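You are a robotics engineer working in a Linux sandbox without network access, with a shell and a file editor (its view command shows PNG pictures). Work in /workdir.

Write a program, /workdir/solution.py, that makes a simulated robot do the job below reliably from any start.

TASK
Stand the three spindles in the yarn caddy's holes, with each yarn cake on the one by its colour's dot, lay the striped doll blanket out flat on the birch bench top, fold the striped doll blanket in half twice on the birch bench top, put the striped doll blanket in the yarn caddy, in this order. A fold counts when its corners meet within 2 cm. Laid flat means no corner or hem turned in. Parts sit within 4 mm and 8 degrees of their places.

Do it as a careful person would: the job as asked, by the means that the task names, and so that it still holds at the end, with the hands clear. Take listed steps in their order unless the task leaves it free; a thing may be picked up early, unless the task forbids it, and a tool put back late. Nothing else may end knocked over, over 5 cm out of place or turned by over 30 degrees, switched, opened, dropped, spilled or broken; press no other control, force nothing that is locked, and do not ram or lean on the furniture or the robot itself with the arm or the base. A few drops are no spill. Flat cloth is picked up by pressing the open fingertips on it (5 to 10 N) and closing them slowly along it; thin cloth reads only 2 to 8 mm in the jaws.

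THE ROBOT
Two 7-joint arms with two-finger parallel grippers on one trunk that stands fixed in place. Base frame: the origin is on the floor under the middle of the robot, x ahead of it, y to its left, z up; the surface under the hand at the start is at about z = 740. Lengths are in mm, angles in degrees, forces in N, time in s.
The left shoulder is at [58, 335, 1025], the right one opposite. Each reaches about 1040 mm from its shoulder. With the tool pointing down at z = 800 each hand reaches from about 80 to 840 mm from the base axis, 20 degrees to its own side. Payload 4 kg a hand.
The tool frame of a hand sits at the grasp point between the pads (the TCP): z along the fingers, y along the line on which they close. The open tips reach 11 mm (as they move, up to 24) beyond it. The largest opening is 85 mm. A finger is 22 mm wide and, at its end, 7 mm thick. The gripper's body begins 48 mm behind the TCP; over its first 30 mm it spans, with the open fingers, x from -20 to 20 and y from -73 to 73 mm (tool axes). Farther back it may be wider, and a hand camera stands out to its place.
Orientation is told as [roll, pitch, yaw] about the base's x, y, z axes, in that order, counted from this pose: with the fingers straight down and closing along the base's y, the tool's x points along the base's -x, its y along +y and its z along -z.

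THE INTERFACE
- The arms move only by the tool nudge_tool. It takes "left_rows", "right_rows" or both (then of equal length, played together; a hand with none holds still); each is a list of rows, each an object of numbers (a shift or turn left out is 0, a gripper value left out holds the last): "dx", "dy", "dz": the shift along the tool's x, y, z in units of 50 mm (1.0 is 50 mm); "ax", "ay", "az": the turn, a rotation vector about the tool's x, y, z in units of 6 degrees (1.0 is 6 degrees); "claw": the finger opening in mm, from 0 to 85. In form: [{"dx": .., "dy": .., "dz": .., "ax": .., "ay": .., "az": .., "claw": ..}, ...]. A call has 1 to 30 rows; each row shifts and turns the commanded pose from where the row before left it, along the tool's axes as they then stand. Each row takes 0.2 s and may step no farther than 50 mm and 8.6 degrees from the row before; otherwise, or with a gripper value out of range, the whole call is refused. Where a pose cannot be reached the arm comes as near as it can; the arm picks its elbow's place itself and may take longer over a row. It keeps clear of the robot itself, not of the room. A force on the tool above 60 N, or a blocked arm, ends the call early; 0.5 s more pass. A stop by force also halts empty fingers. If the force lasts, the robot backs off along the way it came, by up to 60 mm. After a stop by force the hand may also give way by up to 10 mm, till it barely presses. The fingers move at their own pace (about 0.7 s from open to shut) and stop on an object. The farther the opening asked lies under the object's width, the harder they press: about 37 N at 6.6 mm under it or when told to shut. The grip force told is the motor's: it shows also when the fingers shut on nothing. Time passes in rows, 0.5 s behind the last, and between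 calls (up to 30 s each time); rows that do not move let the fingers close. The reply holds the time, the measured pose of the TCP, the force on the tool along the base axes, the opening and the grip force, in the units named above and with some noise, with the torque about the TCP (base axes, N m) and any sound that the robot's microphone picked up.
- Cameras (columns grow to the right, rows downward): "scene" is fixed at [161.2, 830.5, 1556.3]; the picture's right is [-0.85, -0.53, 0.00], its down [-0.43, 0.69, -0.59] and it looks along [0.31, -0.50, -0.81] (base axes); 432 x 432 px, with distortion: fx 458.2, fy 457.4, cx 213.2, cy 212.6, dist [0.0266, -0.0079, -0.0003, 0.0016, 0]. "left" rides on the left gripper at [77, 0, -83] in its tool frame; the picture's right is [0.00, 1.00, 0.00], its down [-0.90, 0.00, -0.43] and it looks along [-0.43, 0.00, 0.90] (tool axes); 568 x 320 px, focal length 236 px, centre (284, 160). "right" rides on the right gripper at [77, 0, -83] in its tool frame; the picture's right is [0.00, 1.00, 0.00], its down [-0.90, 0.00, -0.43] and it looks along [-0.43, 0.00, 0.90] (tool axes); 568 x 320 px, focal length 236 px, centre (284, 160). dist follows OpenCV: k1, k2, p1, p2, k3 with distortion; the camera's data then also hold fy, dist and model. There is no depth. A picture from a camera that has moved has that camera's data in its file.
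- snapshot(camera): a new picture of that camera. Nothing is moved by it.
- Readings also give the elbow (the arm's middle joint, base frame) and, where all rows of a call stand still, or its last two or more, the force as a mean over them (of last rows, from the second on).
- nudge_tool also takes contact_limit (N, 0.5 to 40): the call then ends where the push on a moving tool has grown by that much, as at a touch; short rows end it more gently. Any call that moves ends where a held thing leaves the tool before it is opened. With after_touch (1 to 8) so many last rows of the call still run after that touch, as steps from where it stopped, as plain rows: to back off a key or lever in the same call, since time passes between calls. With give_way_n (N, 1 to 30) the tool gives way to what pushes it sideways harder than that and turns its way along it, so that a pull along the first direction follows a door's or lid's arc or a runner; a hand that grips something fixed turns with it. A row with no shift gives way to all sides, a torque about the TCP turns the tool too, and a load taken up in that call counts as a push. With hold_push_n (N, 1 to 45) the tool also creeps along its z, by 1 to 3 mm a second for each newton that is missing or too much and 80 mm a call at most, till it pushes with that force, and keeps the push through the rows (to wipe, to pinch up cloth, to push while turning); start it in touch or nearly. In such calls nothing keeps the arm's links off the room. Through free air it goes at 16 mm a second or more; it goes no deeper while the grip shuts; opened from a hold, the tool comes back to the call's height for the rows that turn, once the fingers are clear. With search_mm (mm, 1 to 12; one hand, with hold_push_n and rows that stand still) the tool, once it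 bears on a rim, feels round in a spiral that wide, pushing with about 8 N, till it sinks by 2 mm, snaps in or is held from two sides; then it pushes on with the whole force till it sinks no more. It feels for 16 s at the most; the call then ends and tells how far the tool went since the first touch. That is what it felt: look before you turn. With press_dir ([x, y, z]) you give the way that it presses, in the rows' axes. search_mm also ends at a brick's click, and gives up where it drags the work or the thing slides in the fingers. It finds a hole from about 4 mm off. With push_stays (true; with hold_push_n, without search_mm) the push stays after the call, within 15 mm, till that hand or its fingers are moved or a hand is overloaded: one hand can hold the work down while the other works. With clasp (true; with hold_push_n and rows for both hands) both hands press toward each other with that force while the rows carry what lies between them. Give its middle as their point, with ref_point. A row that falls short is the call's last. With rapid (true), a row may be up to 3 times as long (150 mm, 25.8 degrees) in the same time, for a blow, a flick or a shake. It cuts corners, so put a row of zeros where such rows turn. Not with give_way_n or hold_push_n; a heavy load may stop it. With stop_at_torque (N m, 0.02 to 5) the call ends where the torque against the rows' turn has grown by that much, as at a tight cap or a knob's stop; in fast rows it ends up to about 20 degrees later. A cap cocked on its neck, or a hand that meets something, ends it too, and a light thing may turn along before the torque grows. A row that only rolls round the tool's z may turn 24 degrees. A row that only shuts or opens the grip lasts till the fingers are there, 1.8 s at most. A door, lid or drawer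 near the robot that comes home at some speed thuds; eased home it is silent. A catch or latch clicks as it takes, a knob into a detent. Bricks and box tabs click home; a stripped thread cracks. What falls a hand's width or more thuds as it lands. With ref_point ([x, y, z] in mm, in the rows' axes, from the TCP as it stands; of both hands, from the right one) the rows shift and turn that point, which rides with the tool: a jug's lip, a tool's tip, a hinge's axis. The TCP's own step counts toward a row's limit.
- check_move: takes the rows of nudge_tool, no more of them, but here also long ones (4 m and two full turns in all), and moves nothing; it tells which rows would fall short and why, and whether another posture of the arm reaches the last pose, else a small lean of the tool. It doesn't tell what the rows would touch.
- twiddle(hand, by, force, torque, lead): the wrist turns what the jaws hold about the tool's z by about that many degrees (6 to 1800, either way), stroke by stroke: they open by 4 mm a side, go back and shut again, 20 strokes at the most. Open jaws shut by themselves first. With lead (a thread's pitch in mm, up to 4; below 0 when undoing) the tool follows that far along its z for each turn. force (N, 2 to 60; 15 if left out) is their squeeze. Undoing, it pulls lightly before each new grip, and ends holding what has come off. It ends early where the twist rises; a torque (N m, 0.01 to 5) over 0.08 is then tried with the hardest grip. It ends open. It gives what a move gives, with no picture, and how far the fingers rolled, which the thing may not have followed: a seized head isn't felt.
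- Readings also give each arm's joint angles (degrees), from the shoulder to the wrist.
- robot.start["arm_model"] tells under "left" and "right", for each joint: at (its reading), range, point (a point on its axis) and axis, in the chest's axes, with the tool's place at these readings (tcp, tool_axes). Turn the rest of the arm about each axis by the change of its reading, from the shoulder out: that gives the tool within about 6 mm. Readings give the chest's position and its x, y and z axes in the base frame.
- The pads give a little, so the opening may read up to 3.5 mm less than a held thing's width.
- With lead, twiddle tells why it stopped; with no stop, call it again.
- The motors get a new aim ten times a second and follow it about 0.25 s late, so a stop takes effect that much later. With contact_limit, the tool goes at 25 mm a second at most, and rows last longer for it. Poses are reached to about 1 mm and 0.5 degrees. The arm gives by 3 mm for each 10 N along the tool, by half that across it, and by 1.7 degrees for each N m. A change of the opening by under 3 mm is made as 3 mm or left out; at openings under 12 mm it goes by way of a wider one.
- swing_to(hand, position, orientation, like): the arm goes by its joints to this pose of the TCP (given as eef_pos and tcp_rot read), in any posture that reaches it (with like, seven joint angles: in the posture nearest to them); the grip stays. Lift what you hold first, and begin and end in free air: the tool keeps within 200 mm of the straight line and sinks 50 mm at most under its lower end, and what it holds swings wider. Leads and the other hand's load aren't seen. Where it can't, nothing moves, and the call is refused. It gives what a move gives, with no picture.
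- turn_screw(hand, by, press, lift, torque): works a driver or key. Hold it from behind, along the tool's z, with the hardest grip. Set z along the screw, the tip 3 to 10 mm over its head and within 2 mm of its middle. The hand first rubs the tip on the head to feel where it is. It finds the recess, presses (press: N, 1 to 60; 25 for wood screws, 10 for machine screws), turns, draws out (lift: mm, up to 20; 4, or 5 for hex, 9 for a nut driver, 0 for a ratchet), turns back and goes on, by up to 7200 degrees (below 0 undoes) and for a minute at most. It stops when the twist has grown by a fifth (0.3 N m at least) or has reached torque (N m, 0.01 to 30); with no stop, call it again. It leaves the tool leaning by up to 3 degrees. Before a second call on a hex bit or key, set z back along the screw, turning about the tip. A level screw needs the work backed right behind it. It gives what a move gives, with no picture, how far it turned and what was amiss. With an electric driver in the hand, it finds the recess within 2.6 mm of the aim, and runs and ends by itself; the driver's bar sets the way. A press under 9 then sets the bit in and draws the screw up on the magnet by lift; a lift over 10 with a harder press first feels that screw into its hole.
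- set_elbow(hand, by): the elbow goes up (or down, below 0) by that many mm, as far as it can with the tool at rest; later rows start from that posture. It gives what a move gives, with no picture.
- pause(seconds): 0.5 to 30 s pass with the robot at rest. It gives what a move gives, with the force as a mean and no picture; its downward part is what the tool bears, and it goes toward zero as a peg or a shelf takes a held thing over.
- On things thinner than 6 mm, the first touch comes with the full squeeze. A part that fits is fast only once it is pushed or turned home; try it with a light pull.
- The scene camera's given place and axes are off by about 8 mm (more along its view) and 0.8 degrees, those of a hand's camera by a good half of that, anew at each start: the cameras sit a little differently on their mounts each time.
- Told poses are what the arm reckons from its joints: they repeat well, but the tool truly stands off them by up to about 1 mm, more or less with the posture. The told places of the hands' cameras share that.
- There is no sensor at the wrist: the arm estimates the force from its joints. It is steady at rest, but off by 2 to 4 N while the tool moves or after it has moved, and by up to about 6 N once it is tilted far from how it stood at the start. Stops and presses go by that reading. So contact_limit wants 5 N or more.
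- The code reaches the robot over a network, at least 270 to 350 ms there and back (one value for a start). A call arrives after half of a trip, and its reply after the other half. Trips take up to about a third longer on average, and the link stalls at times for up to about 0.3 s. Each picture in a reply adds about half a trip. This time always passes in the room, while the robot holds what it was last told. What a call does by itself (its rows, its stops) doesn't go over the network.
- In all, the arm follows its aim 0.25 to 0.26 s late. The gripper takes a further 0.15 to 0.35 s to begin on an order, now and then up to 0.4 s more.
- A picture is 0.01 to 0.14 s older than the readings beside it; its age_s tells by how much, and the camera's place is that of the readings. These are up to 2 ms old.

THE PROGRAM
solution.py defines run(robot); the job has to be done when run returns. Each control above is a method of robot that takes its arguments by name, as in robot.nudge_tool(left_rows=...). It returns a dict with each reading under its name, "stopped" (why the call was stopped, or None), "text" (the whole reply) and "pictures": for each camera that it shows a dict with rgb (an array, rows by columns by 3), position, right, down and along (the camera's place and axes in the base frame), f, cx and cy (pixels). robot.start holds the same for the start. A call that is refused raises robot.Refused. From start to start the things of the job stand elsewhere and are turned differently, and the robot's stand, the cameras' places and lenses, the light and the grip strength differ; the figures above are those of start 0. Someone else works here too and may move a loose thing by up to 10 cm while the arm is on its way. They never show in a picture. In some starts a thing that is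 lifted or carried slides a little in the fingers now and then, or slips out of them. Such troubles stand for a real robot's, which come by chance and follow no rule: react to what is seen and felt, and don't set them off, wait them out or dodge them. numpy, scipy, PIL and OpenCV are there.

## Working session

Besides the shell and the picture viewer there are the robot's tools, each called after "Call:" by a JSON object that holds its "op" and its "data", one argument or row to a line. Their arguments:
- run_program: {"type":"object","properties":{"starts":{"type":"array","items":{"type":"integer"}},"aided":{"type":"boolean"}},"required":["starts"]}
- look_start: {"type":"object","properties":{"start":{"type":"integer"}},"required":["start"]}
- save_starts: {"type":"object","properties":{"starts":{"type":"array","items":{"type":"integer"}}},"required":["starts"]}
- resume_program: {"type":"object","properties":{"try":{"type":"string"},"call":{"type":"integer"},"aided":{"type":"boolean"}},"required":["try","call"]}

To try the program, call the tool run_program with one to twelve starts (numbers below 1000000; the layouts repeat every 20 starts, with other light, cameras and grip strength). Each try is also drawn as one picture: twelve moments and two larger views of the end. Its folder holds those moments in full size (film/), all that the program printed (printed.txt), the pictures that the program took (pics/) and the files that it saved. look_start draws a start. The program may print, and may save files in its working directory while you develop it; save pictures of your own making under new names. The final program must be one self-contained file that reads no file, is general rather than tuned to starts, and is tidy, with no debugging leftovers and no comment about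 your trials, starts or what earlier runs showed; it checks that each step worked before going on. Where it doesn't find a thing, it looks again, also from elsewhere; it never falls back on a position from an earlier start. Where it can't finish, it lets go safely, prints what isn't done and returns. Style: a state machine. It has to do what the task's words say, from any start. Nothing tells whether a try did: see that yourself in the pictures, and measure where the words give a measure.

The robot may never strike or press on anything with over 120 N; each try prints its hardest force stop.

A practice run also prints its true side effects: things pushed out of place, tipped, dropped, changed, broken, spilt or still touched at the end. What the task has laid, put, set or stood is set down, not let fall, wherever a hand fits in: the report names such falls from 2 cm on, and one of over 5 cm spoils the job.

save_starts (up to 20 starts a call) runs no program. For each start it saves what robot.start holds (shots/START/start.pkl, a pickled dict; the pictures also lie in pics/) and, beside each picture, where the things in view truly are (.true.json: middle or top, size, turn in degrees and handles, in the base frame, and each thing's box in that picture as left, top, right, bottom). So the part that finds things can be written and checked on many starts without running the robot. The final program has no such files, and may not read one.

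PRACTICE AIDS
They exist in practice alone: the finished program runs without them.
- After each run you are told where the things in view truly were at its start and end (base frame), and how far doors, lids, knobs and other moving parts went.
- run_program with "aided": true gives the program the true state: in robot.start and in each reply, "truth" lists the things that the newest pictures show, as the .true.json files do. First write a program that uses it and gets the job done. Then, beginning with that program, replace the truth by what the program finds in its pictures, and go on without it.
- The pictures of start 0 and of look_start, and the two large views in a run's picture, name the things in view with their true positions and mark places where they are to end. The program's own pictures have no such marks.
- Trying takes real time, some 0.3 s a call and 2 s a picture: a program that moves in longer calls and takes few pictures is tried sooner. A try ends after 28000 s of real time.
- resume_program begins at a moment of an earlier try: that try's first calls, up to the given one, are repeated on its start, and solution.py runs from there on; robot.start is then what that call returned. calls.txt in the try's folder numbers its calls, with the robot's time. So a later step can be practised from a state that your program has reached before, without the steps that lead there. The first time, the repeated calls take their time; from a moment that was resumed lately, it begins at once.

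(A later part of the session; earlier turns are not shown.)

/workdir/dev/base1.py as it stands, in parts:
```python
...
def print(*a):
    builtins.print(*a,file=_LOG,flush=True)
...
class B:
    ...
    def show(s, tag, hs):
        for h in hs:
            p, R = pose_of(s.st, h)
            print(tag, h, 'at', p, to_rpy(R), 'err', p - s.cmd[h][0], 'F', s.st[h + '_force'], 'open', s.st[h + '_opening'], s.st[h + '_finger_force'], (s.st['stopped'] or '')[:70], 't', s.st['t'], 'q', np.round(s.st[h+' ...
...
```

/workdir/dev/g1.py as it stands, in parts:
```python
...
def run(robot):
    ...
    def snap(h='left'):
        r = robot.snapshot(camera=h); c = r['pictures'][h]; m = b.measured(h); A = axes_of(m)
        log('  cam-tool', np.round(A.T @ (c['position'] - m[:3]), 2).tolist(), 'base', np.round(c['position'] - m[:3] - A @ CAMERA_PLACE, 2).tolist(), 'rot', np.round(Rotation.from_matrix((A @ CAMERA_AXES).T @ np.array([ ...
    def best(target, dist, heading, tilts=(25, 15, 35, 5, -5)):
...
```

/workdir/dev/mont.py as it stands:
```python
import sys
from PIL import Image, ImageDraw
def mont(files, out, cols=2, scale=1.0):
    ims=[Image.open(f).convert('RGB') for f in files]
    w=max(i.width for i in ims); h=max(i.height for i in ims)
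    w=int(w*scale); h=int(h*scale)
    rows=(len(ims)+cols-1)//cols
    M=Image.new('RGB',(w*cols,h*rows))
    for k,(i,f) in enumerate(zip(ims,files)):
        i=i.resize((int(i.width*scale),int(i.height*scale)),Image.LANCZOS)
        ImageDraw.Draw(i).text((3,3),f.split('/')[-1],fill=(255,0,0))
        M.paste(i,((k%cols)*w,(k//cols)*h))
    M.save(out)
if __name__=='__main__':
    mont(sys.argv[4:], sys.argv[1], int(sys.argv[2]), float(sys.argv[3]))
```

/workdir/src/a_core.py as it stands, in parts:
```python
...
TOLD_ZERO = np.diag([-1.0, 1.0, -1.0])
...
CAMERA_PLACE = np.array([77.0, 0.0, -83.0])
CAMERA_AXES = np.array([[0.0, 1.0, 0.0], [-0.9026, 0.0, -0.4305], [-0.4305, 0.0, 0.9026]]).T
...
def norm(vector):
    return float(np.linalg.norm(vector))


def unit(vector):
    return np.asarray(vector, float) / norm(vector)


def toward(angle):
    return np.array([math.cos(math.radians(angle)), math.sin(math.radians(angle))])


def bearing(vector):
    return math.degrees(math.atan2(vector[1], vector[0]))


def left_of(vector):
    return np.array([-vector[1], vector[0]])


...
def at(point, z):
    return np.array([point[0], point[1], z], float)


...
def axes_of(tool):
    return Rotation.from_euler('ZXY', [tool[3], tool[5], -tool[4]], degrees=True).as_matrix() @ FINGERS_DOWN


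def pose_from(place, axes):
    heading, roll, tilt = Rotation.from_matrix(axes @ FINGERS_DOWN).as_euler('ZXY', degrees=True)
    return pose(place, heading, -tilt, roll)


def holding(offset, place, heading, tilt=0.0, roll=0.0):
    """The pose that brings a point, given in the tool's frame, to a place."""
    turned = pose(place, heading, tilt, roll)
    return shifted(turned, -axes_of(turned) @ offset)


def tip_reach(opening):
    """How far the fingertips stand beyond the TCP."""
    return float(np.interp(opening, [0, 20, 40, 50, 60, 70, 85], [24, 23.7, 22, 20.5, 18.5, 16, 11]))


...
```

```bash
cd /workdir; ls runs | tail -7; cat runs/019*/log.txt runs/020*/log.txt | cut -c1-200
```

```text
018_start17
019_start0
019_start14
019_start18
019_start3
019_start4
019_start9
   #1 nudge r [ 329.6 -200.3 1079.8   59.8    0.2    0. ] F [ 1.1 -0.5 -1.4] o 85.3 0 q [ 39  -2  13 102   0  80  34] t5/7  
   #2 nudge l [ 438.6  501.3 1099.   169.9    9.8   -0.2] F [1.1 1.6 0.8] o 85.3 0 q [ -10   20   16   73    1   95 -144] t7/10  
   #3 snap left
  cam-tool [76.07, 0.83, -82.96] base [1.04, 0.66, -0.19] rot [0.1, -0.11, -0.07]
   #4 nudge l [ 354.2  552.2  851.2 -177.6   25.     0. ] F [2.  0.8 1.6] o 85.3 0 q [ -16   39   19   98    1   67 -149] t10/14  
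   #5 snap left
  cam-tool [76.3, 0.22, -83.36] base [0.78, 0.25, 0.03] rot [-0.07, 0.04, -0.01]
   #6 nudge l [323.9 497.6 900.9 112.2  24.9   0. ] F [ 1.7 -0.1  1. ] o 85.3 0 q [  -2   17    9  125   30   48 -124] t14/21  
   #7 snap left
  cam-tool [76.85, 0.93, -82.84] base [0.89, 0.29, -0.2] rot [-0.04, 0.05, -0.17]
   #8 nudge l [286.4 535.4 864.2  42.3   5.    0. ] F [ 1.   0.3 -0.3] o 85.3 0 q [-58  15 -19 131  10  30 -11] t18/27  
   #9 snap left
  cam-tool [78.24, -0.15, -83.0] base [0.82, 0.94, 0.1] rot [0.05, 0.04, -0.15]
   #10 nudge l [252.  576.9 901.4 -27.5  24.9   0.2] F [ 0.3  1.  -1.3] o 85.3 0 q [-122   30  -62  124    3   41   89] t22/35  
   #11 snap left
  cam-tool [77.72, -0.22, -82.66] base [0.81, -0.18, -0.0] rot [0.01, 0.12, -0.11]
   #12 nudge l [309.6 602.2 851.6 -97.9  25.2   0. ] F [ 0.8 -0.6  0.5] o 85.3 0 q [-90  55 -60  95  28  74 121] t26/40  
   #13 snap left
  cam-tool [76.53, -0.15, -83.24] base [0.22, 0.51, 0.01] rot [-0.04, -0.01, -0.09]
   #14 nudge l [562.4 772.7 860.2  94.6  24.9   0.1] F [2.7 0.7 1.2] o 85.3 0 q [-18  52  28  69   0  50 -61] t34/51  
   #15 nudge l [ 542.4  554.   834.5 -179.3   24.9   -0.1] F [2.3 0.  1.8] o 85.3 0 q [  -5   64   42   54  -24   93 -143] t38/56  
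   #16 snap left
  cam-tool [76.25, 0.86, -82.57] base [0.49, 0.87, -0.7] rot [0.09, -0.05, -0.09]
   #17 nudge l [ 483.5  553.8  950.9 -179.3   25.     0. ] F [1.4 2.5 0.6] o 85.3 0 q [  -2   50   46   63  -17   98 -138] t40/60  
   #18 snap left
  cam-tool [75.97, 0.21, -83.19] base [1.01, 0.22, -0.27] rot [-0.02, 0.05, -0.02]
   #19 nudge l [ 447.8  553.2  847.8 -179.3   25.     0. ] F [1.5 1.4 1.3] o 85.3 0 q [  -1   53   44   79  -20   80 -136] t43/65  
   #20 snap left
  cam-tool [76.23, 0.11, -83.51] base [0.91, 0.12, 0.13] rot [-0.05, 0.04, -0.02]
   #21 nudge l [ 399.5  550.2 1050.1  119.4   -0.1    0. ] F [0.4 0.4 1.1] o 85.3 0 q [ -6  15  35  91  -9  77 -77] t48/72  
   #22 nudge r [ 406.1  115.4 1021.2   52.3   25.    -0. ] F [-0.5 -1.1 -1.1] o 85.3 0 q [58 20  8 93 -5 43  4] t51/77  
   #23 snap right
  cam-tool [77.39, 0.57, -82.97] base [0.67, -0.06, 0.13] rot [0.02, -0.01, -0.03]
   #24 nudge r [ 422.4  -29.1 1089.7   -0.2   25.1   -0.1] F [ 1.   0.1 -0.6] o 85.3 0 q [ 75  10  27  93  16  62 -54] t55/83  
   #25 snap right
  cam-tool [77.77, -0.28, -83.05] base [0.68, 0.28, 0.37] rot [0.04, -0.08, -0.11]
   #1 nudge r [ 329.9 -200.1 1080.3   60.1    0.3    0. ] F [-0.1  1.2 -1.2] o 85.2 0 q [ 42  -2  16 102   0  80  34] t5/7  
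   #2 nudge l [ 437.8  501.7 1099.   170.2   10.    -0.3] F [0.  0.1 0.1] o 85.2 0 q [  -3   21   27   73   -3   95 -141] t7/10  
   #3 snap left
  cam-tool [76.45, 1.38, -82.67] base [0.71, 1.28, -0.41] rot [0.06, -0.14, -0.03]
   #4 nudge l [535.  561.4 850.9 169.6  25.   -0.2] F [-0.2 -1.9  1.7] o 85.2 0 q [  -9   58   25   58   -6   88 -142] t10/15  
   #5 snap left
  cam-tool [77.15, 0.55, -82.85] base [-0.1, 0.58, -0.06] rot [-0.05, -0.0, 0.01]
   #6 nudge l [494.1 514.6 900.8  99.4  25.1   0.2] F [-0.9  0.3  1.4] o 85.2 0 q [   4   32   17   99   21   52 -102] t14/20  
   #7 snap left
  cam-tool [77.89, -0.39, -83.11] base [-0.51, 0.69, 0.47] rot [-0.01, 0.17, -0.02]
   #8 nudge l [438.5 545.1 851.1  29.6  25.1  -0.2] F [-2.3  2.  -0.5] o 85.2 0 q [-33  23  -4 130  41   2 -40] t18/28  
   #9 snap left
  cam-tool [77.42, -0.75, -83.0] base [-0.04, 0.84, 0.17] rot [-0.04, -0.05, -0.06]
   #10 nudge l [440.9 608.2 901.  -40.4  25.1   0.2] F [1.9 2.1 1. ] o 85.2 0 q [-92  58 -78  97  39  58  51] t23/36  
   #11 snap left
  cam-tool [76.17, -0.53, -82.81] base [-0.16, 0.84, -0.53] rot [-0.03, -0.01, 0.04]
   #12 nudge l [ 502.4  619.3  850.9 -110.4   24.9   -0.1] F [0.6 0.3 0.8] o 85.2 0 q [-63  76 -79  56  50 101 117] t27/43  
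   #13 snap left
  cam-tool [75.58, 1.0, -83.76] base [-0.37, 1.86, 0.1] rot [0.09, -0.03, -0.07]
   #14 nudge l [530.9 353.5 860.1  47.6  25.3  -0.3] F [-3.4 -0.3  0.6] o 85.2 0 q [   2   30  -11  115   53   34 -104] t34/55  
   #15 nudge l [421.2 339.5 832.8  74.9  25.    0.3] F [-3.9  1.5  0.2] o 85.2 0 q [  14   30   -7  123   47   40 -135] t37/58  
   #16 snap left
  cam-tool [77.51, -0.18, -82.69] base [-0.02, 0.62, -0.06] rot [0.0, 0.03, 0.06]
   #17 nudge l [436.5 396.3 950.3  74.9  24.8   0.2] F [-2.9  1.   0.1] o 85.2 0 q [   2   15  -10  115   34   54 -107] t39/62  
   #18 snap left
  cam-tool [77.23, 0.16, -82.85] base [0.22, 0.22, -0.04] rot [0.16, -0.07, 0.05]
   #19 nudge l [446.  430.9 846.8  74.9  25.    0.3] F [-2.3 -0.1  1.2] o 85.2 0 q [   1   28   -4  122   48   36 -120] t41/66  
   #20 snap left
  cam-tool [77.6, -0.21, -82.65] base [-0.02, 0.72, -0.06] rot [-0.01, 0.01, 0.08]
   #21 nudge l [ 400.7  551.  1049.6  119.9   -0.2    0. ] F [ 0.3 -0.6  1.3] o 85.2 0 q [-30  14   5  90  -1  76 -85] t45/73  
   #22 nudge r [ 355.5   65.2 1020.6   53.4   24.8   -0.1] F [ 0.1 -0.1 -1.1] o 85.2 0 q [ 60  11   9 105  -3  40   3] t48/77  
   #23 snap right
  cam-tool [77.21, -0.39, -83.41] base [-0.3, 0.25, 0.46] rot [0.24, -0.06, -0.06]
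   #24 nudge r [ 371.6  -80.  1091.3    0.2   25.    -0.1] F [ 2.3 -0.2 -1.4] o 85.2 0 q [ 68   0  15 104  23  63 -62] t51/82  
   #25 snap right
  cam-tool [76.98, -0.73, -82.5] base [0.19, 0.73, -0.47] rot [0.01, -0.06, 0.11]
   #1 nudge r [ 329.3 -200.4 1080.    59.9   -0.    -0.1] F [ 1.4  0.  -0.2] o 85.2 0 q [ 42  -2  16 102   1  80  34] t5/6  
   #2 nudge l [ 438.5  501.6 1099.2  170.     9.9   -0.2] F [ 0.9 -0.2  0.4] o 85.2 0 q [ -10   20   16   73    0   95 -144] t7/10  
   #3 snap left
  cam-tool [76.33, -0.0, -82.71] base [0.6, -0.11, -0.4] rot [0.04, -0.01, 0.02]
   #4 nudge l [585.6 400.  851.5 151.2  25.   -0.2] F [ 0.1 -0.9  1.4] o 85.2 0 q [   4   57   11   57    4   88 -148] t11/16  
   #5 snap left
  cam-tool [76.38, 0.23, -83.22] base [0.68, -0.11, -0.06] rot [0.01, 0.03, 0.05]
   #6 nudge l [530.9 368.8 901.5  81.   25.1   0.1] F [ 2.2 -0.2  0. ] o 85.2 0 q [  11   31    0   98   31   55 -111] t15/21  
   #7 snap left
  cam-tool [76.77, 0.92, -83.3] base [0.86, -0.47, 0.17] rot [0.03, 0.01, -0.08]
   #8 nudge l [489.3 414.7 851.6  11.2  25.2   0.2] F [ 2.  -1.7  0.6] o 85.2 0 q [-16  23  -6 130  58   3 -58] t19/28  
   #9 snap left
  cam-tool [77.29, 0.31, -82.66] base [0.45, -0.23, -0.19] rot [-0.01, -0.1, -0.02]
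   #10 nudge l [510.5 473.3 901.2 -58.8  24.9  -0.2] F [ 0.7  0.6 -1.2] o 85.2 0 q [-74  61 -82  97  44  62  47] t24/35  
   #11 snap left
  cam-tool [77.35, 0.19, -83.38] base [-0.08, -0.23, 0.5] rot [0.06, -0.13, 0.15]
   #12 nudge l [ 572.6  465.3  851.6 -129.    24.9   -0.2] F [-1.6 -0.5  1.4] o 85.2 0 q [-44  78 -82  55  53 103 116] t28/42  
   #13 snap left
  cam-tool [76.69, -0.57, -83.25] base [0.69, -0.06, 0.1] rot [-0.03, 0.05, 0.01]
   #14 nudge l [347.  424.8 848.7   0.2  -5.1   0.1] F [-0.6 -2.3  2.4] o 85.2 0 q [-60  36 -60 123  41  51 -27] t33/50  
   #15 snap left
  cam-tool [77.52, 0.05, -83.12] base [0.53, -0.05, 0.07] rot [0.07, -0.02, 0.03]
   #16 nudge l [392.4 425.7 959.4   0.1  14.9   0. ] F [-0.4 -1.5  0.3] o 85.2 0 q [-90  23 -88 122  31  45 -14] t36/55  
   #17 snap left
  cam-tool [77.41, 0.49, -82.47] base [0.53, -0.49, -0.41] rot [0.03, 0.0, 0.08]
   #18 nudge l [406.3 425.2 855.9   0.1  14.8  -0.1] F [ 0.2 -2.7 -1.7] o 85.2 0 q [-62  28 -56 131  51  25 -33] t38/58  
   #19 snap left
  cam-tool [77.41, 0.64, -82.77] base [0.46, -0.64, -0.12] rot [0.08, -0.09, 0.05]
   #20 nudge l [ 400.8  550.4 1050.7  119.9   -0.1   -0.1] F [ 0.6 -0.8 -2.5] o 85.2 0 q [ -66   19  -46   89   14   78 -101] t45/71  
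   #21 nudge r [ 395.   -26.  1021.    42.1   24.8    0.1] F [ 1.2 -2.   1.8] o 85.2 0 q [ 49   6   8 111  -2  38   2] t47/74  
   #22 snap right
  cam-tool [76.92, 1.13, -83.43] base [0.57, -1.01, 0.36] rot [0.21, 0.0, -0.01]
   #23 nudge r [ 420.8 -180.7 1090.     0.1   25.     0.4] F [0.6 0.5 0.8] o 85.2 0 q [ 45  -5  12 108  17  56 -40] t50/79  
   #24 snap right
  cam-tool [77.55, 0.16, -82.78] base [0.59, -0.16, 0.04] rot [0.06, 0.08, 0.02]
   #1 nudge r [ 330.4 -200.2 1079.6   60.1    0.2    0. ] F [ 1.3  1.1 -0.4] o 85.3 0 q [ 42  -2  16 102   0  80  34] t5/8  
   #2 nudge l [ 438.8  502.  1098.5  170.    10.     0.2] F [ 3.   1.7 -0.8] o 85.3 0 q [   3   22   38   73   -7   96 -137] t6/10  
   #3 snap left
  cam-tool [76.77, 0.7, -82.93] base [0.33, 0.65, -0.11] rot [0.04, 0.01, 0.05]
   #4 nudge l [401.8 375.1 851.1 152.9  25.1   0.1] F [ 2.2  2.2 -2.9] o 85.3 0 q [  21   38   30  102   -5   65 -144] t10/16  
   #5 snap left
  cam-tool [77.42, 1.01, -83.11] base [0.16, 1.05, 0.27] rot [-0.15, -0.1, -0.0]
   #6 nudge l [348.9 343.3 901.3  82.8  24.9   0. ] F [ 0.5  0.  -0.7] o 85.3 0 q [  41   15   22  129   27   46 -122] t14/22  
   #7 snap left
  cam-tool [77.25, -0.01, -82.88] base [0.03, 0.28, -0.0] rot [-0.03, 0.09, 0.04]
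   #8 nudge l [351.7 398.  867.1  12.8  -4.8  -0.3] F [4.3 3.4 0.6] o 85.3 0 q [-16  18  -3 124   1  43   0] t18/32  
   #9 snap left
  cam-tool [77.53, -0.85, -82.68] base [0.3, 0.94, -0.36] rot [-0.04, -0.04, -0.04]
   #10 nudge l [325.4 446.2 901.5 -56.7  24.9   0.1] F [1.8 2.9 1.3] o 85.3 0 q [-78  18 -34 127 -21  44 116] t23/39  
   #11 snap left
  cam-tool [76.42, -0.85, -82.82] base [0.46, 0.85, -0.4] rot [-0.0, 0.08, 0.11]
   #12 nudge l [ 387.4  440.   851.1 -127.1   25.     0.1] F [ 3.1  3.1 -0.7] o 85.3 0 q [-53  43 -39 101  12  66 137] t27/46  
   #13 snap left
  cam-tool [76.54, 0.44, -83.59] base [0.05, 0.8, 0.33] rot [-0.01, -0.02, 0.06]
no view
no view
no view
   #14 nudge l [ 431.   577.  1039.    62.     6.    -0.1] F [ 3.1  1.3 -1.6] o 85.3 0 q [-29  16   4  90   2  69 -30] t34/56  
   #15 nudge l [ 400.3  549.4 1050.1  120.1    0.1   -0.2] F [0.7 2.2 0.2] o 85.3 0 q [-22  13  14  90  -3  76 -84] t37/60  
   #16 nudge r [ 349.1  -29.7 1020.5   46.3   24.8    0. ] F [ 1.2 -0.5 -1.8] o 85.3 0 q [ 49   1   4 116  -1  38   1] t39/64  
   #17 snap right
  cam-tool [77.44, -0.54, -83.08] base [-0.14, 0.64, 0.26] rot [0.07, 0.03, -0.03]
   #18 nudge r [ 371.9 -180.6 1090.4   -0.1   24.9    0.2] F [-0.3 -0.6 -0.9] o 85.3 0 q [ 46 -10   6 113  20  59 -48] t42/69  
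   #19 snap right
  cam-tool [77.0, -1.31, -82.77] base [0.1, 1.31, -0.2] rot [0.03, 0.21, -0.02]
   #1 nudge r [ 329.8 -200.4 1079.4   60.     0.2   -0.3] F [0.  1.7 0.1] o 85.1 0 q [ 44  -2  18 102   1  79  34] t5/6  
   #2 nudge l [ 438.5  502.  1099.8  169.9    9.9   -0.2] F [ 0.9  0.6 -1.1] o 85.1 0 q [  -4   21   26   73   -2   96 -141] t7/8  
   #3 snap left
  cam-tool [75.84, 0.49, -82.79] base [1.18, 0.29, -0.4] rot [0.1, -0.16, -0.07]
   #4 nudge l [510.4 466.2 851.1 161.   25.1  -0.1] F [ 0.8  0.3 -0.8] o 85.1 0 q [   2   50   21   74   -2   79 -145] t10/13  
   #5 snap left
  cam-tool [76.38, 0.1, -83.81] base [0.89, -0.2, 0.47] rot [-0.14, 0.01, 0.05]
   #6 nudge l [462.  427.1 901.8  90.8  24.9   0.3] F [-0.3  0.6 -0.7] o 85.1 0 q [  14   26   13  109   26   50 -110] t14/18  
   #7 snap left
  cam-tool [76.44, 1.08, -83.48] base [1.09, -0.7, 0.2] rot [-0.0, 0.11, -0.04]
   #8 nudge l [427.1 469.7 860.   20.8  15.2   0.2] F [-0.1  1.3 -1.7] o 85.1 0 q [-38  21 -21 127  25  20 -24] t18/25  
   #9 snap left
  cam-tool [77.48, 0.23, -82.47] base [0.64, -0.0, -0.38] rot [-0.05, 0.04, 0.02]
   #10 nudge l [423.9 525.9 902.1 -49.1  25.    0.2] F [ 1.2  0.8 -2.3] o 85.1 0 q [-90  48 -72 108  27  50  61] t22/31  
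   #11 snap left
  cam-tool [77.59, -0.84, -82.43] base [1.14, -0.04, -0.26] rot [0.02, 0.06, -0.06]
   #12 nudge l [ 486.6  528.2  851.9 -119.1   24.9   -0.2] F [ 1.5  1.5 -1.1] o 85.1 0 q [-61  70 -74  72  43  92 114] t26/37  
   #13 snap left
  cam-tool [76.45, -0.68, -83.14] base [0.86, 0.16, -0.1] rot [-0.02, -0.01, -0.01]
no view
no view
no view
   #14 nudge l [ 529.4  602.8 1028.4   10.2   11.6    0. ] F [ 0.2  1.1 -0.9] o 85.1 0 q [-60  32 -47  77  23  69   4] t34/48  
   #15 nudge l [ 400.5  549.4 1050.9  119.9    0.1   -0.2] F [ 1.4 -0.1 -1.2] o 85.1 0 q [-51  15 -23  89   6  76 -93] t39/57  
   #16 nudge r [ 448.7   71.4 1020.7   45.8   25.     0. ] F [-1.7 -1.5  0.1] o 85.1 0 q [57 19 16 94 -9 43  8] t42/62  
   #17 snap right
  cam-tool [77.07, 1.33, -83.34] base [0.9, -0.98, 0.33] rot [0.11, -0.04, -0.01]
   #18 nudge r [ 470.7  -79.  1090.6    0.    25.1    0. ] F [-0.1  1.6 -0.5] o 85.1 0 q [ 71  10  36  94  11  58 -41] t45/67  
   #19 snap right
  cam-tool [77.88, -0.1, -82.34] base [1.08, 0.1, -0.23] rot [0.02, 0.14, -0.03]
   #1 nudge r [ 329.2 -199.6 1080.3   59.8    0.     0.1] F [ 1.8  1.3 -0.9] o 85.3 0 q [ 41  -2  15 102   0  80  34] t5/6  
   #2 nudge l [ 439.   501.9 1098.5  170.    10.1   -0.1] F [-1.1 -0.7  0.6] o 85.3 0 q [  -6   21   22   73   -2   96 -142] t6/9  
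   #3 snap left
  cam-tool [74.57, 1.07, -77.83] base [1.65, 0.81, -5.52] rot [-0.08, -0.06, -0.1]
   #4 nudge l [391.6 267.8 851.8 135.   25.1   0.2] F [-0.8 -0.7 -1. ] o 85.3 0 q [  25   35    8  103    7   64 -157] t10/16  
   #5 snap left
  cam-tool [74.77, 0.94, -78.28] base [0.66, 0.64, -5.23] rot [-0.13, -0.04, -0.07]
   #6 nudge l [330.9 253.  901.8  64.8  24.9   0.1] F [-1.1 -1.3  0.4] o 85.3 0 q [  39   14   -4  129   33   50 -131] t14/23  
   #7 snap left
  cam-tool [75.36, 0.44, -78.24] base [0.61, 0.29, -5.0] rot [-0.07, -0.04, -0.23]
   #8 nudge l [350.6 304.2 867.4  -5.3  -4.9  -0.1] F [-1.2 -0.9  0. ] o 85.3 0 q [-16  20 -26 124  12  43 -13] t18/30  
   #9 snap left
  cam-tool [75.63, -1.05, -78.35] base [-1.66, 1.2, -4.52] rot [-0.03, 0.03, -0.15]
   #10 nudge l [340.6 358.9 902.3 -74.9  24.9   0.3] F [-0.3  0.3 -0.1] o 85.3 0 q [-83  30 -68 128   4  41  90] t23/38  
   #11 snap left
  cam-tool [74.54, -1.34, -78.84] base [1.19, 0.82, -4.8] rot [0.03, 0.18, -0.07]
   #12 nudge l [ 397.5  333.8  851.4 -145.2   24.9    0. ] F [ 0.1  0.5 -1.1] o 85.3 0 q [-46  54 -63 102  30  71 118] t27/44  
   #13 snap left
  cam-tool [73.92, 0.18, -79.13] base [0.86, 0.82, -4.8] rot [0.0, 0.0, -0.11]
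   #14 nudge l [334.7 543.3 833.8 -85.1  25.1   0. ] F [-0.2 -0.1 -0.6] o 85.3 0 q [-86  49 -54 106  21  57 110] t30/50  
   #15 snap left
  cam-tool [74.36, -1.0, -78.58] base [0.95, 0.59, -5.13] rot [-0.08, -0.01, -0.03]
   #16 nudge l [339.1 485.2 952.2 -85.1  24.7   0.1] F [ 0.   0.2 -0.4] o 85.3 0 q [-90  35 -66 106  10  68 107] t33/54  
   #17 snap left
  cam-tool [73.44, -1.24, -78.49] base [1.13, 1.46, -5.58] rot [0.26, 0.05, 0.03]
   #18 nudge l [342.7 448.7 848.4 -85.2  25.    0. ] F [ 1.1 -0.4 -0.2] o 85.3 0 q [-81  43 -57 118  17  48 102] t35/57  
   #19 snap left
  cam-tool [74.39, -0.63, -78.19] base [0.6, 0.39, -5.47] rot [0.03, 0.02, -0.09]
   #20 nudge l [ 391.4  572.2 1044.3   92.6    3.5    0.1] F [-0.9  1.   0. ] o 85.3 0 q [-49  14 -19  91   8  74 -64] t42/68  
   #21 nudge l [ 400.6  549.6 1050.1  119.9    0.1    0.1] F [-2.  -0.7  0. ] o 85.3 0 q [-46  15 -17  89   4  77 -92] t44/71  
   #22 nudge r [ 344.9  -75.2 1021.7   41.9   24.7    0.2] F [-1.4  0.5 -1.5] o 85.3 0 q [ 45  -4   4 121   0  38   1] t46/73  
   #23 snap right
  cam-tool [77.65, 0.53, -82.61] base [0.91, 0.11, -0.08] rot [0.07, -0.0, -0.1]
   #24 nudge r [ 371.4 -230.6 1091.4   -0.1   24.9    0.4] F [-0.9  0.1 -2.1] o 85.3 0 q [ 35 -14   5 115  16  58 -36] t48/78  
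   #25 snap right
  cam-tool [77.96, -1.36, -82.21] base [1.21, 1.36, -0.3] rot [-0.0, 0.25, -0.08]cat: 'runs/020*/log.txt': No such file or directory
```

```bash
cd /workdir; python3 dev/mont.py tmp/m.png 4 0.75 $(ls runs/019_start18/pics/*.png | grep -v 000_) $(ls runs/019_start4/pics/*.png | grep -v 000_)
```

```text
(no output)
```

View /workdir/tmp/m.png

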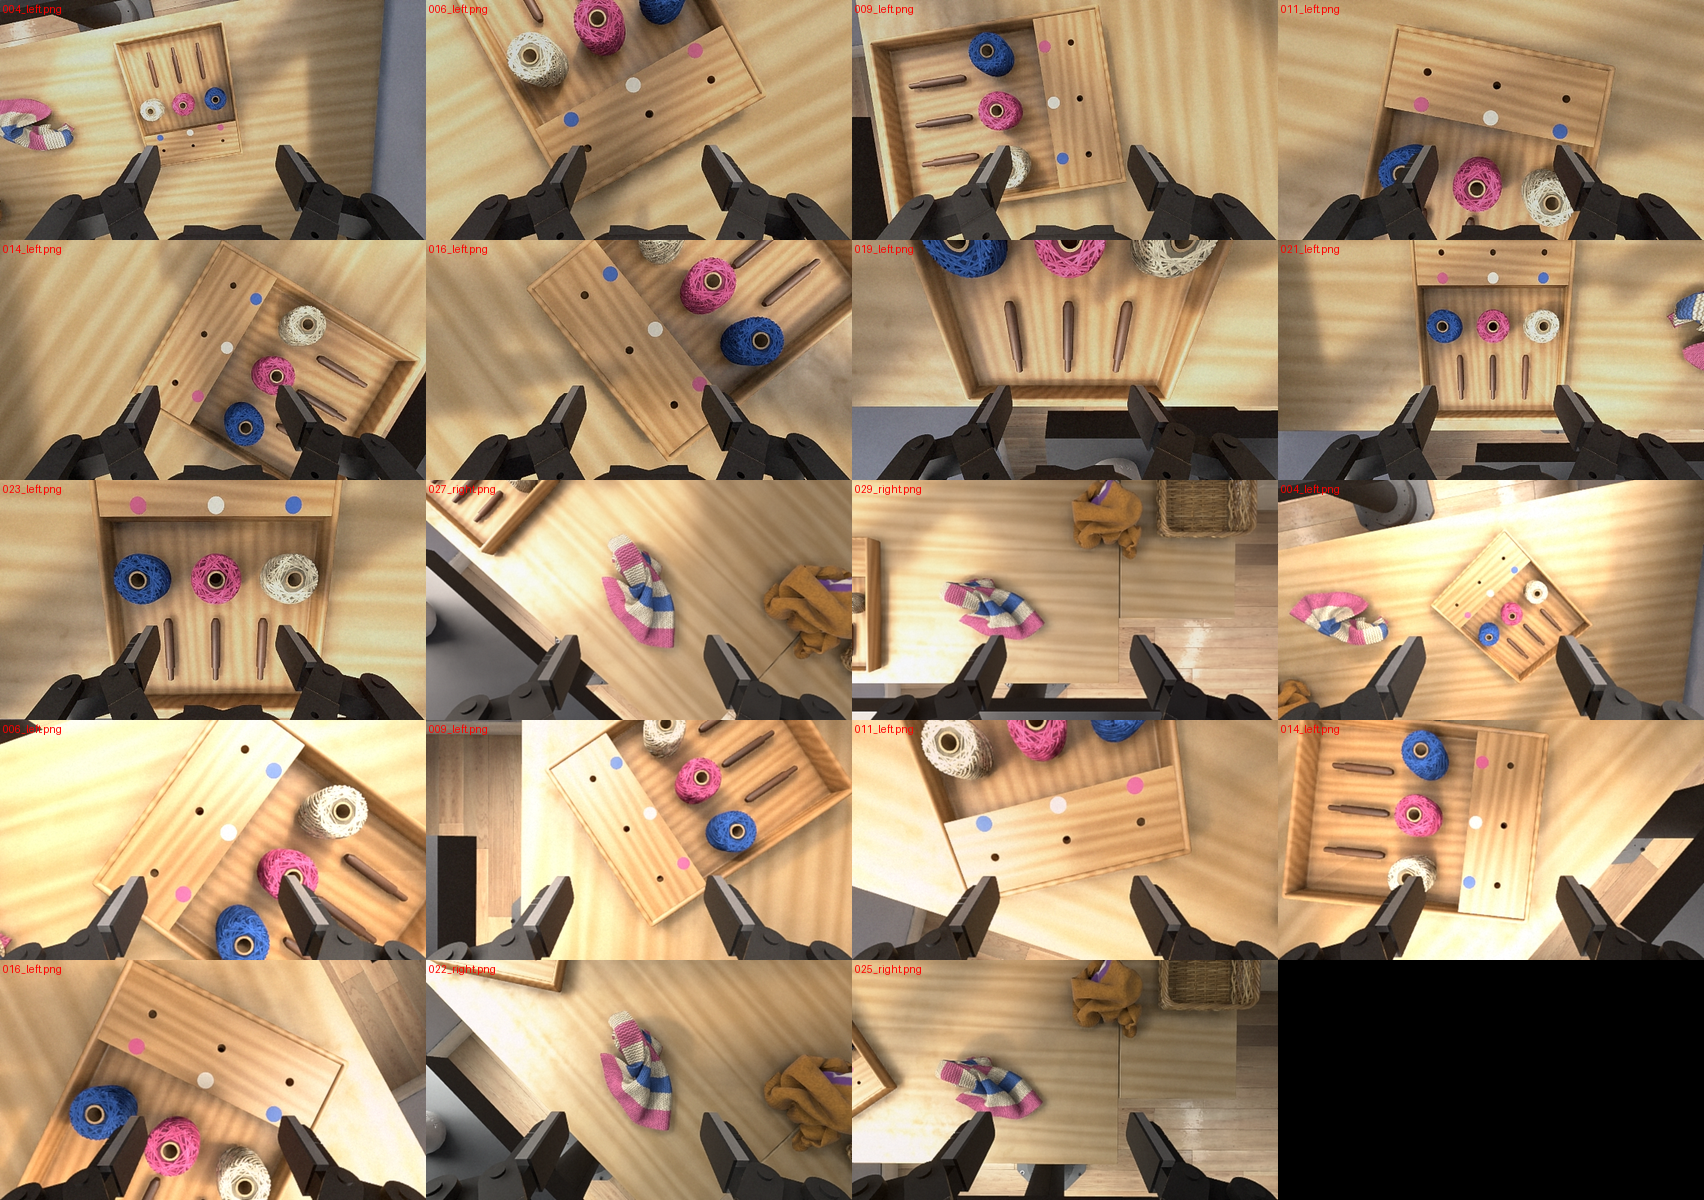

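```bash
cd /workdir; cat > src/b_view.py <<'E'
# ---------------------------------------------------------------- pictures

class View:
    """One picture of a hand's camera.  The mount is that camera's error: a shift and a turn in its own axes."""

    def __init__(self, picture, tool, opening, mount):
        self.rgb = picture['rgb'].astype(np.float32)
        self.focus, self.middle = picture['f'], np.array([picture['cx'], picture['cy']])
        self.told_place = np.array(picture['position'], float)
        self.told_axes = np.array([picture['right'], picture['down'], picture['along']], float).T
        self.tool, self.opening = tool, opening
        self.correct(mount)
        self.clear = self.beside_fingers()

    def correct(self, mount):
        self.place = self.told_place + self.told_axes @ mount[:3]
        self.axes = self.told_axes @ Rotation.from_rotvec(mount[3:], degrees=True).as_matrix()

    def pixels(self, points):
        local = (points - self.place) @ self.axes
        return self.middle + self.focus * local[..., :2] / np.maximum(local[..., 2:], 1.0)

    def rays(self, pixels):
        flat = (np.asarray(pixels, float) - self.middle) / self.focus
        return flat @ self.axes[:, :2].T + self.axes[:, 2]

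    def on_level(self, pixels, z):
        rays = self.rays(pixels)
        return self.place + rays * (z - self.place[2]) / rays[..., 2:]

    def beside_fingers(self):
        """A mask of the pixels that the fingers do not hide."""
        clear = np.ones(self.rgb.shape[:2], np.uint8)
        inner, tip = self.opening / 2, tip_reach(self.opening)
        parts = ([(13, inner - 1, tip + 2), (13, inner + 11, tip + 2), (15, inner - 1, tip - 45),
                  (15, inner + 22, tip - 45)],
                 [(18, inner - 8, tip - 40), (18, inner + 34, tip - 40), (22, 0, -52), (22, 80, -60)])
        for side, part in itertools.product((1, -1), parts):
            corners = np.array([(front * x, side * y, z) for x, y, z in part for front in (1, -1)])
            outline = self.pixels(self.tool[:3] + corners @ axes_of(self.tool).T)
            cv2.fillConvexPoly(clear, cv2.convexHull(outline.astype(np.int32)), 0)
        return clear

    def sample(self, points):
        """The colours seen at a grid of points, and where they are in plain view."""
        where = self.pixels(points).astype(np.float32)
        colours = cv2.remap(self.rgb, where, None, cv2.INTER_LINEAR, borderMode=cv2.BORDER_REPLICATE)
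        return colours, cv2.remap(self.clear, where, None, cv2.INTER_NEAREST) > 0


class Plan:
    """A level square of the room as a view shows it from straight above."""

    def __init__(self, view, middle, z, reach, scale=1.0):
        self.scale, self.corner = scale, np.asarray(middle[:2], float) - reach
        steps = np.arange(0, 2 * reach + scale / 2, scale)
        self.points = np.stack(np.meshgrid(*(steps + start for start in self.corner), indexing='ij'), -1)
        self.rgb, self.seen = view.sample(np.dstack([self.points, np.full(self.points.shape[:2], z)]))
        self.log = np.log(self.rgb + 6)

    def read(self, image, points):
        cells = (np.asarray(points) - self.corner) / self.scale
        return ndimage.map_coordinates(image, np.moveaxis(cells, -1, 0).reshape(2, -1), order=1).reshape(cells.shape[:-1])

    def ring_mean(self, image, inner, outer):
        size = math.ceil(outer / self.scale)
        radius = np.hypot(*np.mgrid[-size:size + 1, -size:size + 1]) * self.scale
        kernel = ((radius >= inner) & (radius <= outer)).astype(np.float32)
        return cv2.filter2D(image, -1, kernel / kernel.sum(), borderType=cv2.BORDER_REPLICATE)

    def peaks(self, score, least, apart, most=12):
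        """The places of the highest scores, best first."""
        highest = ndimage.maximum_filter(score, size=2 * round(apart / self.scale) + 1)
        cells = np.argwhere((score == highest) & (score > least))
        cells = cells[np.argsort(-score[tuple(cells.T)])][:most]
        return list(self.corner + cells * self.scale)


def looking(target, distance, heading, tilt):
    """The pose that shows a target from a distance, a little above the picture's middle."""
    return holding(CAMERA_PLACE + distance * CAMERA_AXES @ unit([0, -0.12, 1]), target, heading, tilt)


# ---------------------------------------------------------------- the caddy

BLOCK_TOP, RIM_TOP, TRAY_FLOOR = 770.0, 772.0, 746.0
HOLE_PITCH, DOT_BEFORE_HOLE = 80.0, 37.5
MARK_RADIUS = {'hole': 4.3, 'blue': 8.7, 'pink': 8.7, 'cream': 8.7}
MARK_TINT = {'hole': (-0.4, -0.4, -0.2), 'blue': (-0.9, 0.0, 0.9), 'pink': (1.0, -2.0, 1.0), 'cream': (-1.5, 0.0, 3.0)}


class Caddy:
    """Its own frame has its origin at the middle hole, x along the holes and y away from the tray."""

    def __init__(self, origin, angle, colours):
        self.origin, self.angle, self.colours = np.array(origin, float), angle, colours

    def point(self, x, y):
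        return self.origin + x * toward(self.angle) + y * toward(self.angle + 90)

    def own(self, point):
        return (point[..., :2] - self.origin) @ np.array([toward(self.angle), toward(self.angle + 90)]).T

    def hole(self, index):
        return self.point((index - 1) * HOLE_PITCH, 0)

    def marks(self):
        """The holes and dots: kind and place in the caddy's frame."""
        for index, colour in enumerate(self.colours):
            yield 'hole', ((index - 1) * HOLE_PITCH, 0.0)
            yield colour, ((index - 1) * HOLE_PITCH, -DOT_BEFORE_HOLE)


def mark_contrast(plan, kind):
    tint, radius = plan.log @ np.float32(MARK_TINT[kind]), MARK_RADIUS[kind]
    return (plan.ring_mean(tint, 0, 0.75 * radius) - plan.ring_mean(tint, radius + 2.5, radius + 6)) * plan.seen


def find_caddy(view, middle, reach):
    """The caddy, by its row of three dots and the holes beside them; None where it does not show."""
    plan = Plan(view, middle, BLOCK_TOP, reach)
    contrast = {kind: mark_contrast(plan, kind) for kind in MARK_TINT}
    near = {kind: ndimage.maximum_filter(score, size=7) for kind, score in contrast.items()}
    best, found = 0.0, None
    for blue, pink in itertools.product(*(plan.peaks(contrast[kind], 0.2, 10, 25) for kind in ('blue', 'pink'))):
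        for colours in itertools.permutations(('blue', 'pink', 'cream')):
            step = (blue - pink) / (colours.index('blue') - colours.index('pink'))
            size = norm(step) / HOLE_PITCH
            if abs(size - 1) > 0.12:
                continue
            dots = [pink + (index - colours.index('pink')) * step for index in range(3)]
            holes = [dot + size * DOT_BEFORE_HOLE * left_of(unit(step)) for dot in dots]
            scores = [plan.read(near[kind], dot) for kind, dot in zip(colours, dots)]
            scores += [plan.read(near['hole'], hole) for hole in holes]
            total = np.clip(scores, 0, 0.5).sum() * 2
            if total > max(best, 3.9):
                best, found = total, Caddy(holes[1], bearing(step), colours)
    return found


def spot_middle(plan, kind, play):
    """The middle of a round mark within some play of the plan's middle, or None."""
    radius, middle = MARK_RADIUS[kind], plan.points.mean((0, 1))
    contrast = mark_contrast(plan, kind) * (np.linalg.norm(plan.points - middle, axis=-1) <= play)
    if contrast.max() < 0.25:
        return None
    spot = plan.points[np.unravel_index(contrast.argmax(), contrast.shape)]
    shade = plan.rgb.mean(-1) if kind == 'hole' else plan.log @ np.float32(MARK_TINT[kind])
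    for _ in range(3):
        away = np.linalg.norm(plan.points - spot, axis=-1)
        inside, around = away < radius + 2.5, (away > radius + 2) & (away < radius + 5)
        if not plan.seen[inside].all():
            return None
        ground, mark = np.median(shade[around]), np.median(shade[away < 0.7 * radius])
        weight = np.clip(((shade - ground) / (mark - ground + 1e-6) - 0.3) / 0.4, 0, 1) * inside
        if not 0.65 < weight.sum() * plan.scale ** 2 / (math.pi * radius ** 2) < 1.4:
            return None
        spot = np.tensordot(weight, plan.points, 2) / weight.sum()
    return spot


def read_marks(view, caddy, play=5.0):
    """For each mark that shows: its place in the caddy's frame and its pixel."""
    found = []
    for kind, own in caddy.marks():
        spot = spot_middle(Plan(view, caddy.point(*own), BLOCK_TOP, play + 16, 0.5), kind, play)
        if spot is not None:
            found.append((own, view.pixels(at(spot, BLOCK_TOP))))
    return found


def fit_caddy(caddy, sightings, mount=None):
    """Fit the caddy to marks read in views and, where a first guess of it is given, the camera's mount too.

    Returns the caddy, the mount and the mean miss.
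    """
    def misses(guess):
        fitted, rows = Caddy(guess[:2], guess[2], caddy.colours), []
        for view, marks in sightings:
            if mount is not None:
                view.correct(guess[3:])
            rows += [view.on_level(pixel, BLOCK_TOP)[:2] - fitted.point(*own) for own, pixel in marks]
        return np.concatenate(rows)

    doubt = np.array([6, 6, 12, 0.6, 0.6, 0.6])
    first = np.r_[caddy.origin, caddy.angle, [] if mount is None else mount]
    best = least_squares(lambda guess: np.r_[misses(guess) / 0.5, guess[3:] / doubt[:len(guess) - 3]], first,
                         loss='soft_l1', f_scale=2.0).x
    return Caddy(best[:2], best[2], caddy.colours), best[3:], float(np.sqrt(np.mean(misses(best) ** 2)))


E
cat > dev/off.py <<'E'
import pickle,json,glob,time,sys,os
for _f in sorted(glob.glob('/workdir/src/[a-y]_*.py')): exec(open(_f).read())
np.set_printoptions(precision=1,suppress=True,linewidth=200)
def log(*a): pass
def load(run,mount=None):
    shots=pickle.load(open(run+'/shots.pkl','rb')); files=[f for f in sorted(glob.glob(run+'/pics/*.png')) if '/000_' not in f]
    files=files[-len(shots):]
    out=[]
    for s,f in zip(shots,files):
        d=json.load(open(f[:-4]+'.json')); d['rgb']=cv2.imread(f)[...,::-1]
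        if s['camera']=='scene': continue
        ax=Rotation.from_euler('xyz',s['tcp_rot'],degrees=True).as_matrix()@TOLD_ZERO
        v=View(d,pose_from(s['eef_pos'],ax),s['opening'],np.zeros(6) if mount is None else mount[s['camera']]); v.file=f; v.hand=s['camera']; v.truth=s['truth']; v.n=s['n']; out.append(v)
    return out
def tile(ims,out='/workdir/tmp/m.png',cols=4,h=None):
    ims=[np.clip(i,0,255).astype(np.uint8) for i in ims]
    ims=[np.dstack([i]*3) if i.ndim==2 else i for i in ims]
    if h: ims=[cv2.resize(i,(int(i.shape[1]*h/i.shape[0]),h),interpolation=cv2.INTER_AREA if h<i.shape[0] else cv2.INTER_LINEAR) for i in ims]
    H=max(i.shape[0] for i in ims); W=max(i.shape[1] for i in ims); R=-(-len(ims)//cols)
    M=np.zeros((R*H,cols*W,3),np.uint8)
    for k,i in enumerate(ims): M[k//cols*H:k//cols*H+i.shape[0],k%cols*W:k%cols*W+i.shape[1]]=i
    cv2.imwrite(out,M[...,::-1])
E
cat > tmp/t4.py <<'E'
exec(open('dev/off.py').read())
ims=[];M={}
for run in sorted(glob.glob('runs/019_*')):
    V=load(run); t=time.time()
    c=find_caddy(V[0],[450,500],350)
    if c is None: print(run,'none'); continue
    S=[]
    for v in V[1:6]:
        c2=find_caddy(v,c.origin,150)
        m=read_marks(v,c2) if c2 else []
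        S.append((v,m))
    cad,mount,miss=fit_caddy(c,S,np.zeros(6))
    S=[(v,read_marks(v,cad,3)) for v,_ in S]
    cad,mount,miss=fit_caddy(cad,S,mount)
    tr=[t for t in V[0].truth if t['name']=='yarn caddy' and 'centre' in t][0]
    print(run,c.colours,[len(m) for v,m in S],cad.origin,round(cad.angle,2),'truth',cad.own(np.array(tr['centre'])),tr['yaw'],'mount',np.round(mount,2).tolist(),'miss %.2f'%miss,'%.1fs'%(time.time()-t))
    res={}
    for v,m in S:
        for own,px in m: res.setdefault(own,[]).append(cad.own(v.on_level(px,BLOCK_TOP))-own)
    print('   ',*[np.round(np.mean(r,0),2).tolist() for r in res.values()],' per view',*[np.round(np.mean([v.on_level(px,BLOCK_TOP)[:2]-cad.point(*own) for own,px in m],0),1).tolist() for v,m in S])
    print('    cam-tcp',np.round(np.mean([v.told_place-v.tool[:3]-axes_of(v.tool)@CAMERA_PLACE for v in V[:-2]],0),2).tolist())
    v=V[2]; v.clear=v.beside_fingers(); ims.append(v.rgb*(0.6+0.4*v.clear[...,None])+60*(1-v.clear[...,None])*np.array([1,0,0])); M[run]=mount
tile(ims,cols=3); pickle.dump(M,open('tmp/mounts.pkl','wb'))
E
python3 tmp/t4.py
```

```text
runs/019_start0 ('pink', 'cream', 'blue') [6, 6, 5, 6, 6] [284.8 550.5] 90.72 truth [   0.  -117.3] 91.0 mount [-2.81, -5.91, 7.58, -0.04, -0.33, 0.05] miss 0.13 0.7s
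    [0.15, -0.09] [-0.22, -0.03] [0.07, 0.1] [-0.05, 0.03] [-0.03, -0.05] [0.04, 0.03]  per view [0.0, 0.0] [-0.0, -0.1] [-0.0, 0.1] [0.1, -0.1] [-0.1, 0.1]
    cam-tcp [0.77, 0.41, -0.12]
runs/019_start14 ('pink', 'cream', 'blue') [6, 6, 5, 6, 6] [488.9 589. ] -15.39 truth [   0.7 -119.1] -15.0 mount [1.27, -2.36, -0.45, 0.15, -0.08, -0.02] miss 0.10 0.7s
    [0.04, 0.03] [-0.02, -0.04] [-0.03, 0.1] [0.04, -0.01] [-0.13, -0.01] [0.11, -0.06]  per view [-0.1, 0.1] [0.1, -0.0] [-0.1, -0.0] [0.0, -0.0] [0.1, 0.0]
    cam-tcp [-0.03, 0.85, -0.05]
runs/019_start18 ('pink', 'cream', 'blue') [5, 6, 6, 6, 5] [558.3 425.1] -89.72 truth [  -0.4 -118.3] -90.0 mount [-2.75, 2.81, -11.38, -0.21, -0.04, -0.07] miss 0.10 0.7s
    [0.02, -0.07] [-0.07, 0.06] [-0.0, 0.05] [0.04, 0.03] [0.09, 0.0] [-0.12, -0.07]  per view [0.1, 0.0] [0.0, -0.0] [-0.0, 0.1] [-0.0, -0.1] [-0.0, -0.0]
    cam-tcp [0.52, -0.27, -0.04]
runs/019_start3 ('pink', 'cream', 'blue') [5, 6, 6, 6, 5] [339.1 393.9] 107.87 truth [   0.1 -117.6] 108.0 mount [0.45, 1.35, 1.73, 0.56, 0.1, 0.2] miss 0.21 0.7s
    [-0.25, -0.07] [0.08, 0.04] [0.14, 0.25] [-0.07, -0.08] [-0.03, -0.03] [0.15, -0.13]  per view [0.1, 0.1] [-0.1, -0.2] [0.1, 0.2] [-0.0, -0.1] [-0.0, -0.0]
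    cam-tcp [0.22, 0.76, -0.05]
runs/019_start4 ('pink', 'cream', 'blue') [5, 6, 6, 6, 5] [446.5 474.4] 124.64 truth [  -0.  -117.3] 125.0 mount [-0.03, -1.05, 3.97, -0.07, 0.27, 0.02] miss 0.11 0.7s
    [-0.2, -0.03] [0.08, 0.04] [0.05, 0.11] [-0.04, -0.01] [-0.01, -0.03] [0.15, -0.1]  per view [0.1, -0.1] [-0.0, 0.1] [-0.0, -0.0] [0.0, -0.0] [-0.1, 0.0]
    cam-tcp [0.97, -0.08, -0.08]
runs/019_start9 ('pink', 'cream', 'blue') [6, 6, 6, 6, 6] [356.2 287.1] -175.35 truth [   0.7 -117.4] -175.0 mount [-2.14, 2.41, -16.37, -0.0, 0.29, 0.19] miss 0.17 0.7s
    [0.03, -0.13] [-0.15, 0.06] [-0.02, -0.01] [0.17, 0.19] [-0.06, -0.07] [0.02, -0.02]  per view [0.2, -0.1] [-0.2, 0.0] [0.1, 0.1] [0.0, -0.1] [-0.2, 0.1]
    cam-tcp [0.66, 0.78, -5.12]
```

View /workdir/tmp/m.png

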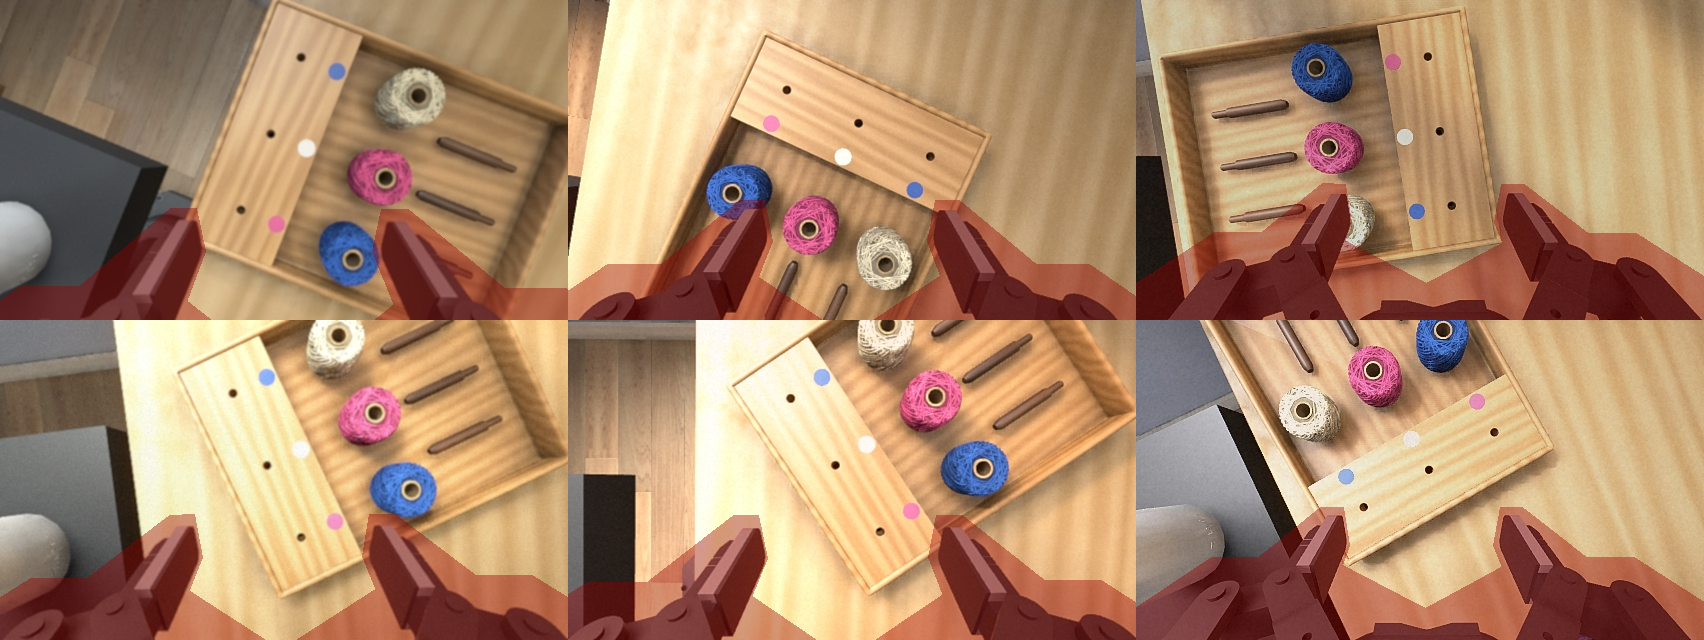

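```bash
cd /workdir; cat > tmp/t5.py <<'E'
exec(open('dev/off.py').read())
M=pickle.load(open('tmp/mounts.pkl','rb')); ims=[]
for run in ['runs/019_start0','runs/019_start4','runs/019_start18','runs/019_start9']:
    V=load(run,{'left':M[run],'right':np.zeros(6)})
    tr=[t for t in V[0].truth if t['name']=='yarn caddy' and 'centre' in t][0]
    v=V[7] if len(V)>8 else V[4]
    p=Plan(v,tr['centre'],751.5,190,1.0); L=p.log
    nrm=lambda a,s: 128+(a-np.median(a))*s
    ims+=[p.rgb,nrm(L[...,1],110),nrm(L[...,2]-L[...,1],400),nrm(L[...,0]-L[...,1],500)]
tile(ims,cols=4)
E
python3 tmp/t5.py
```

```text
(no output)
```

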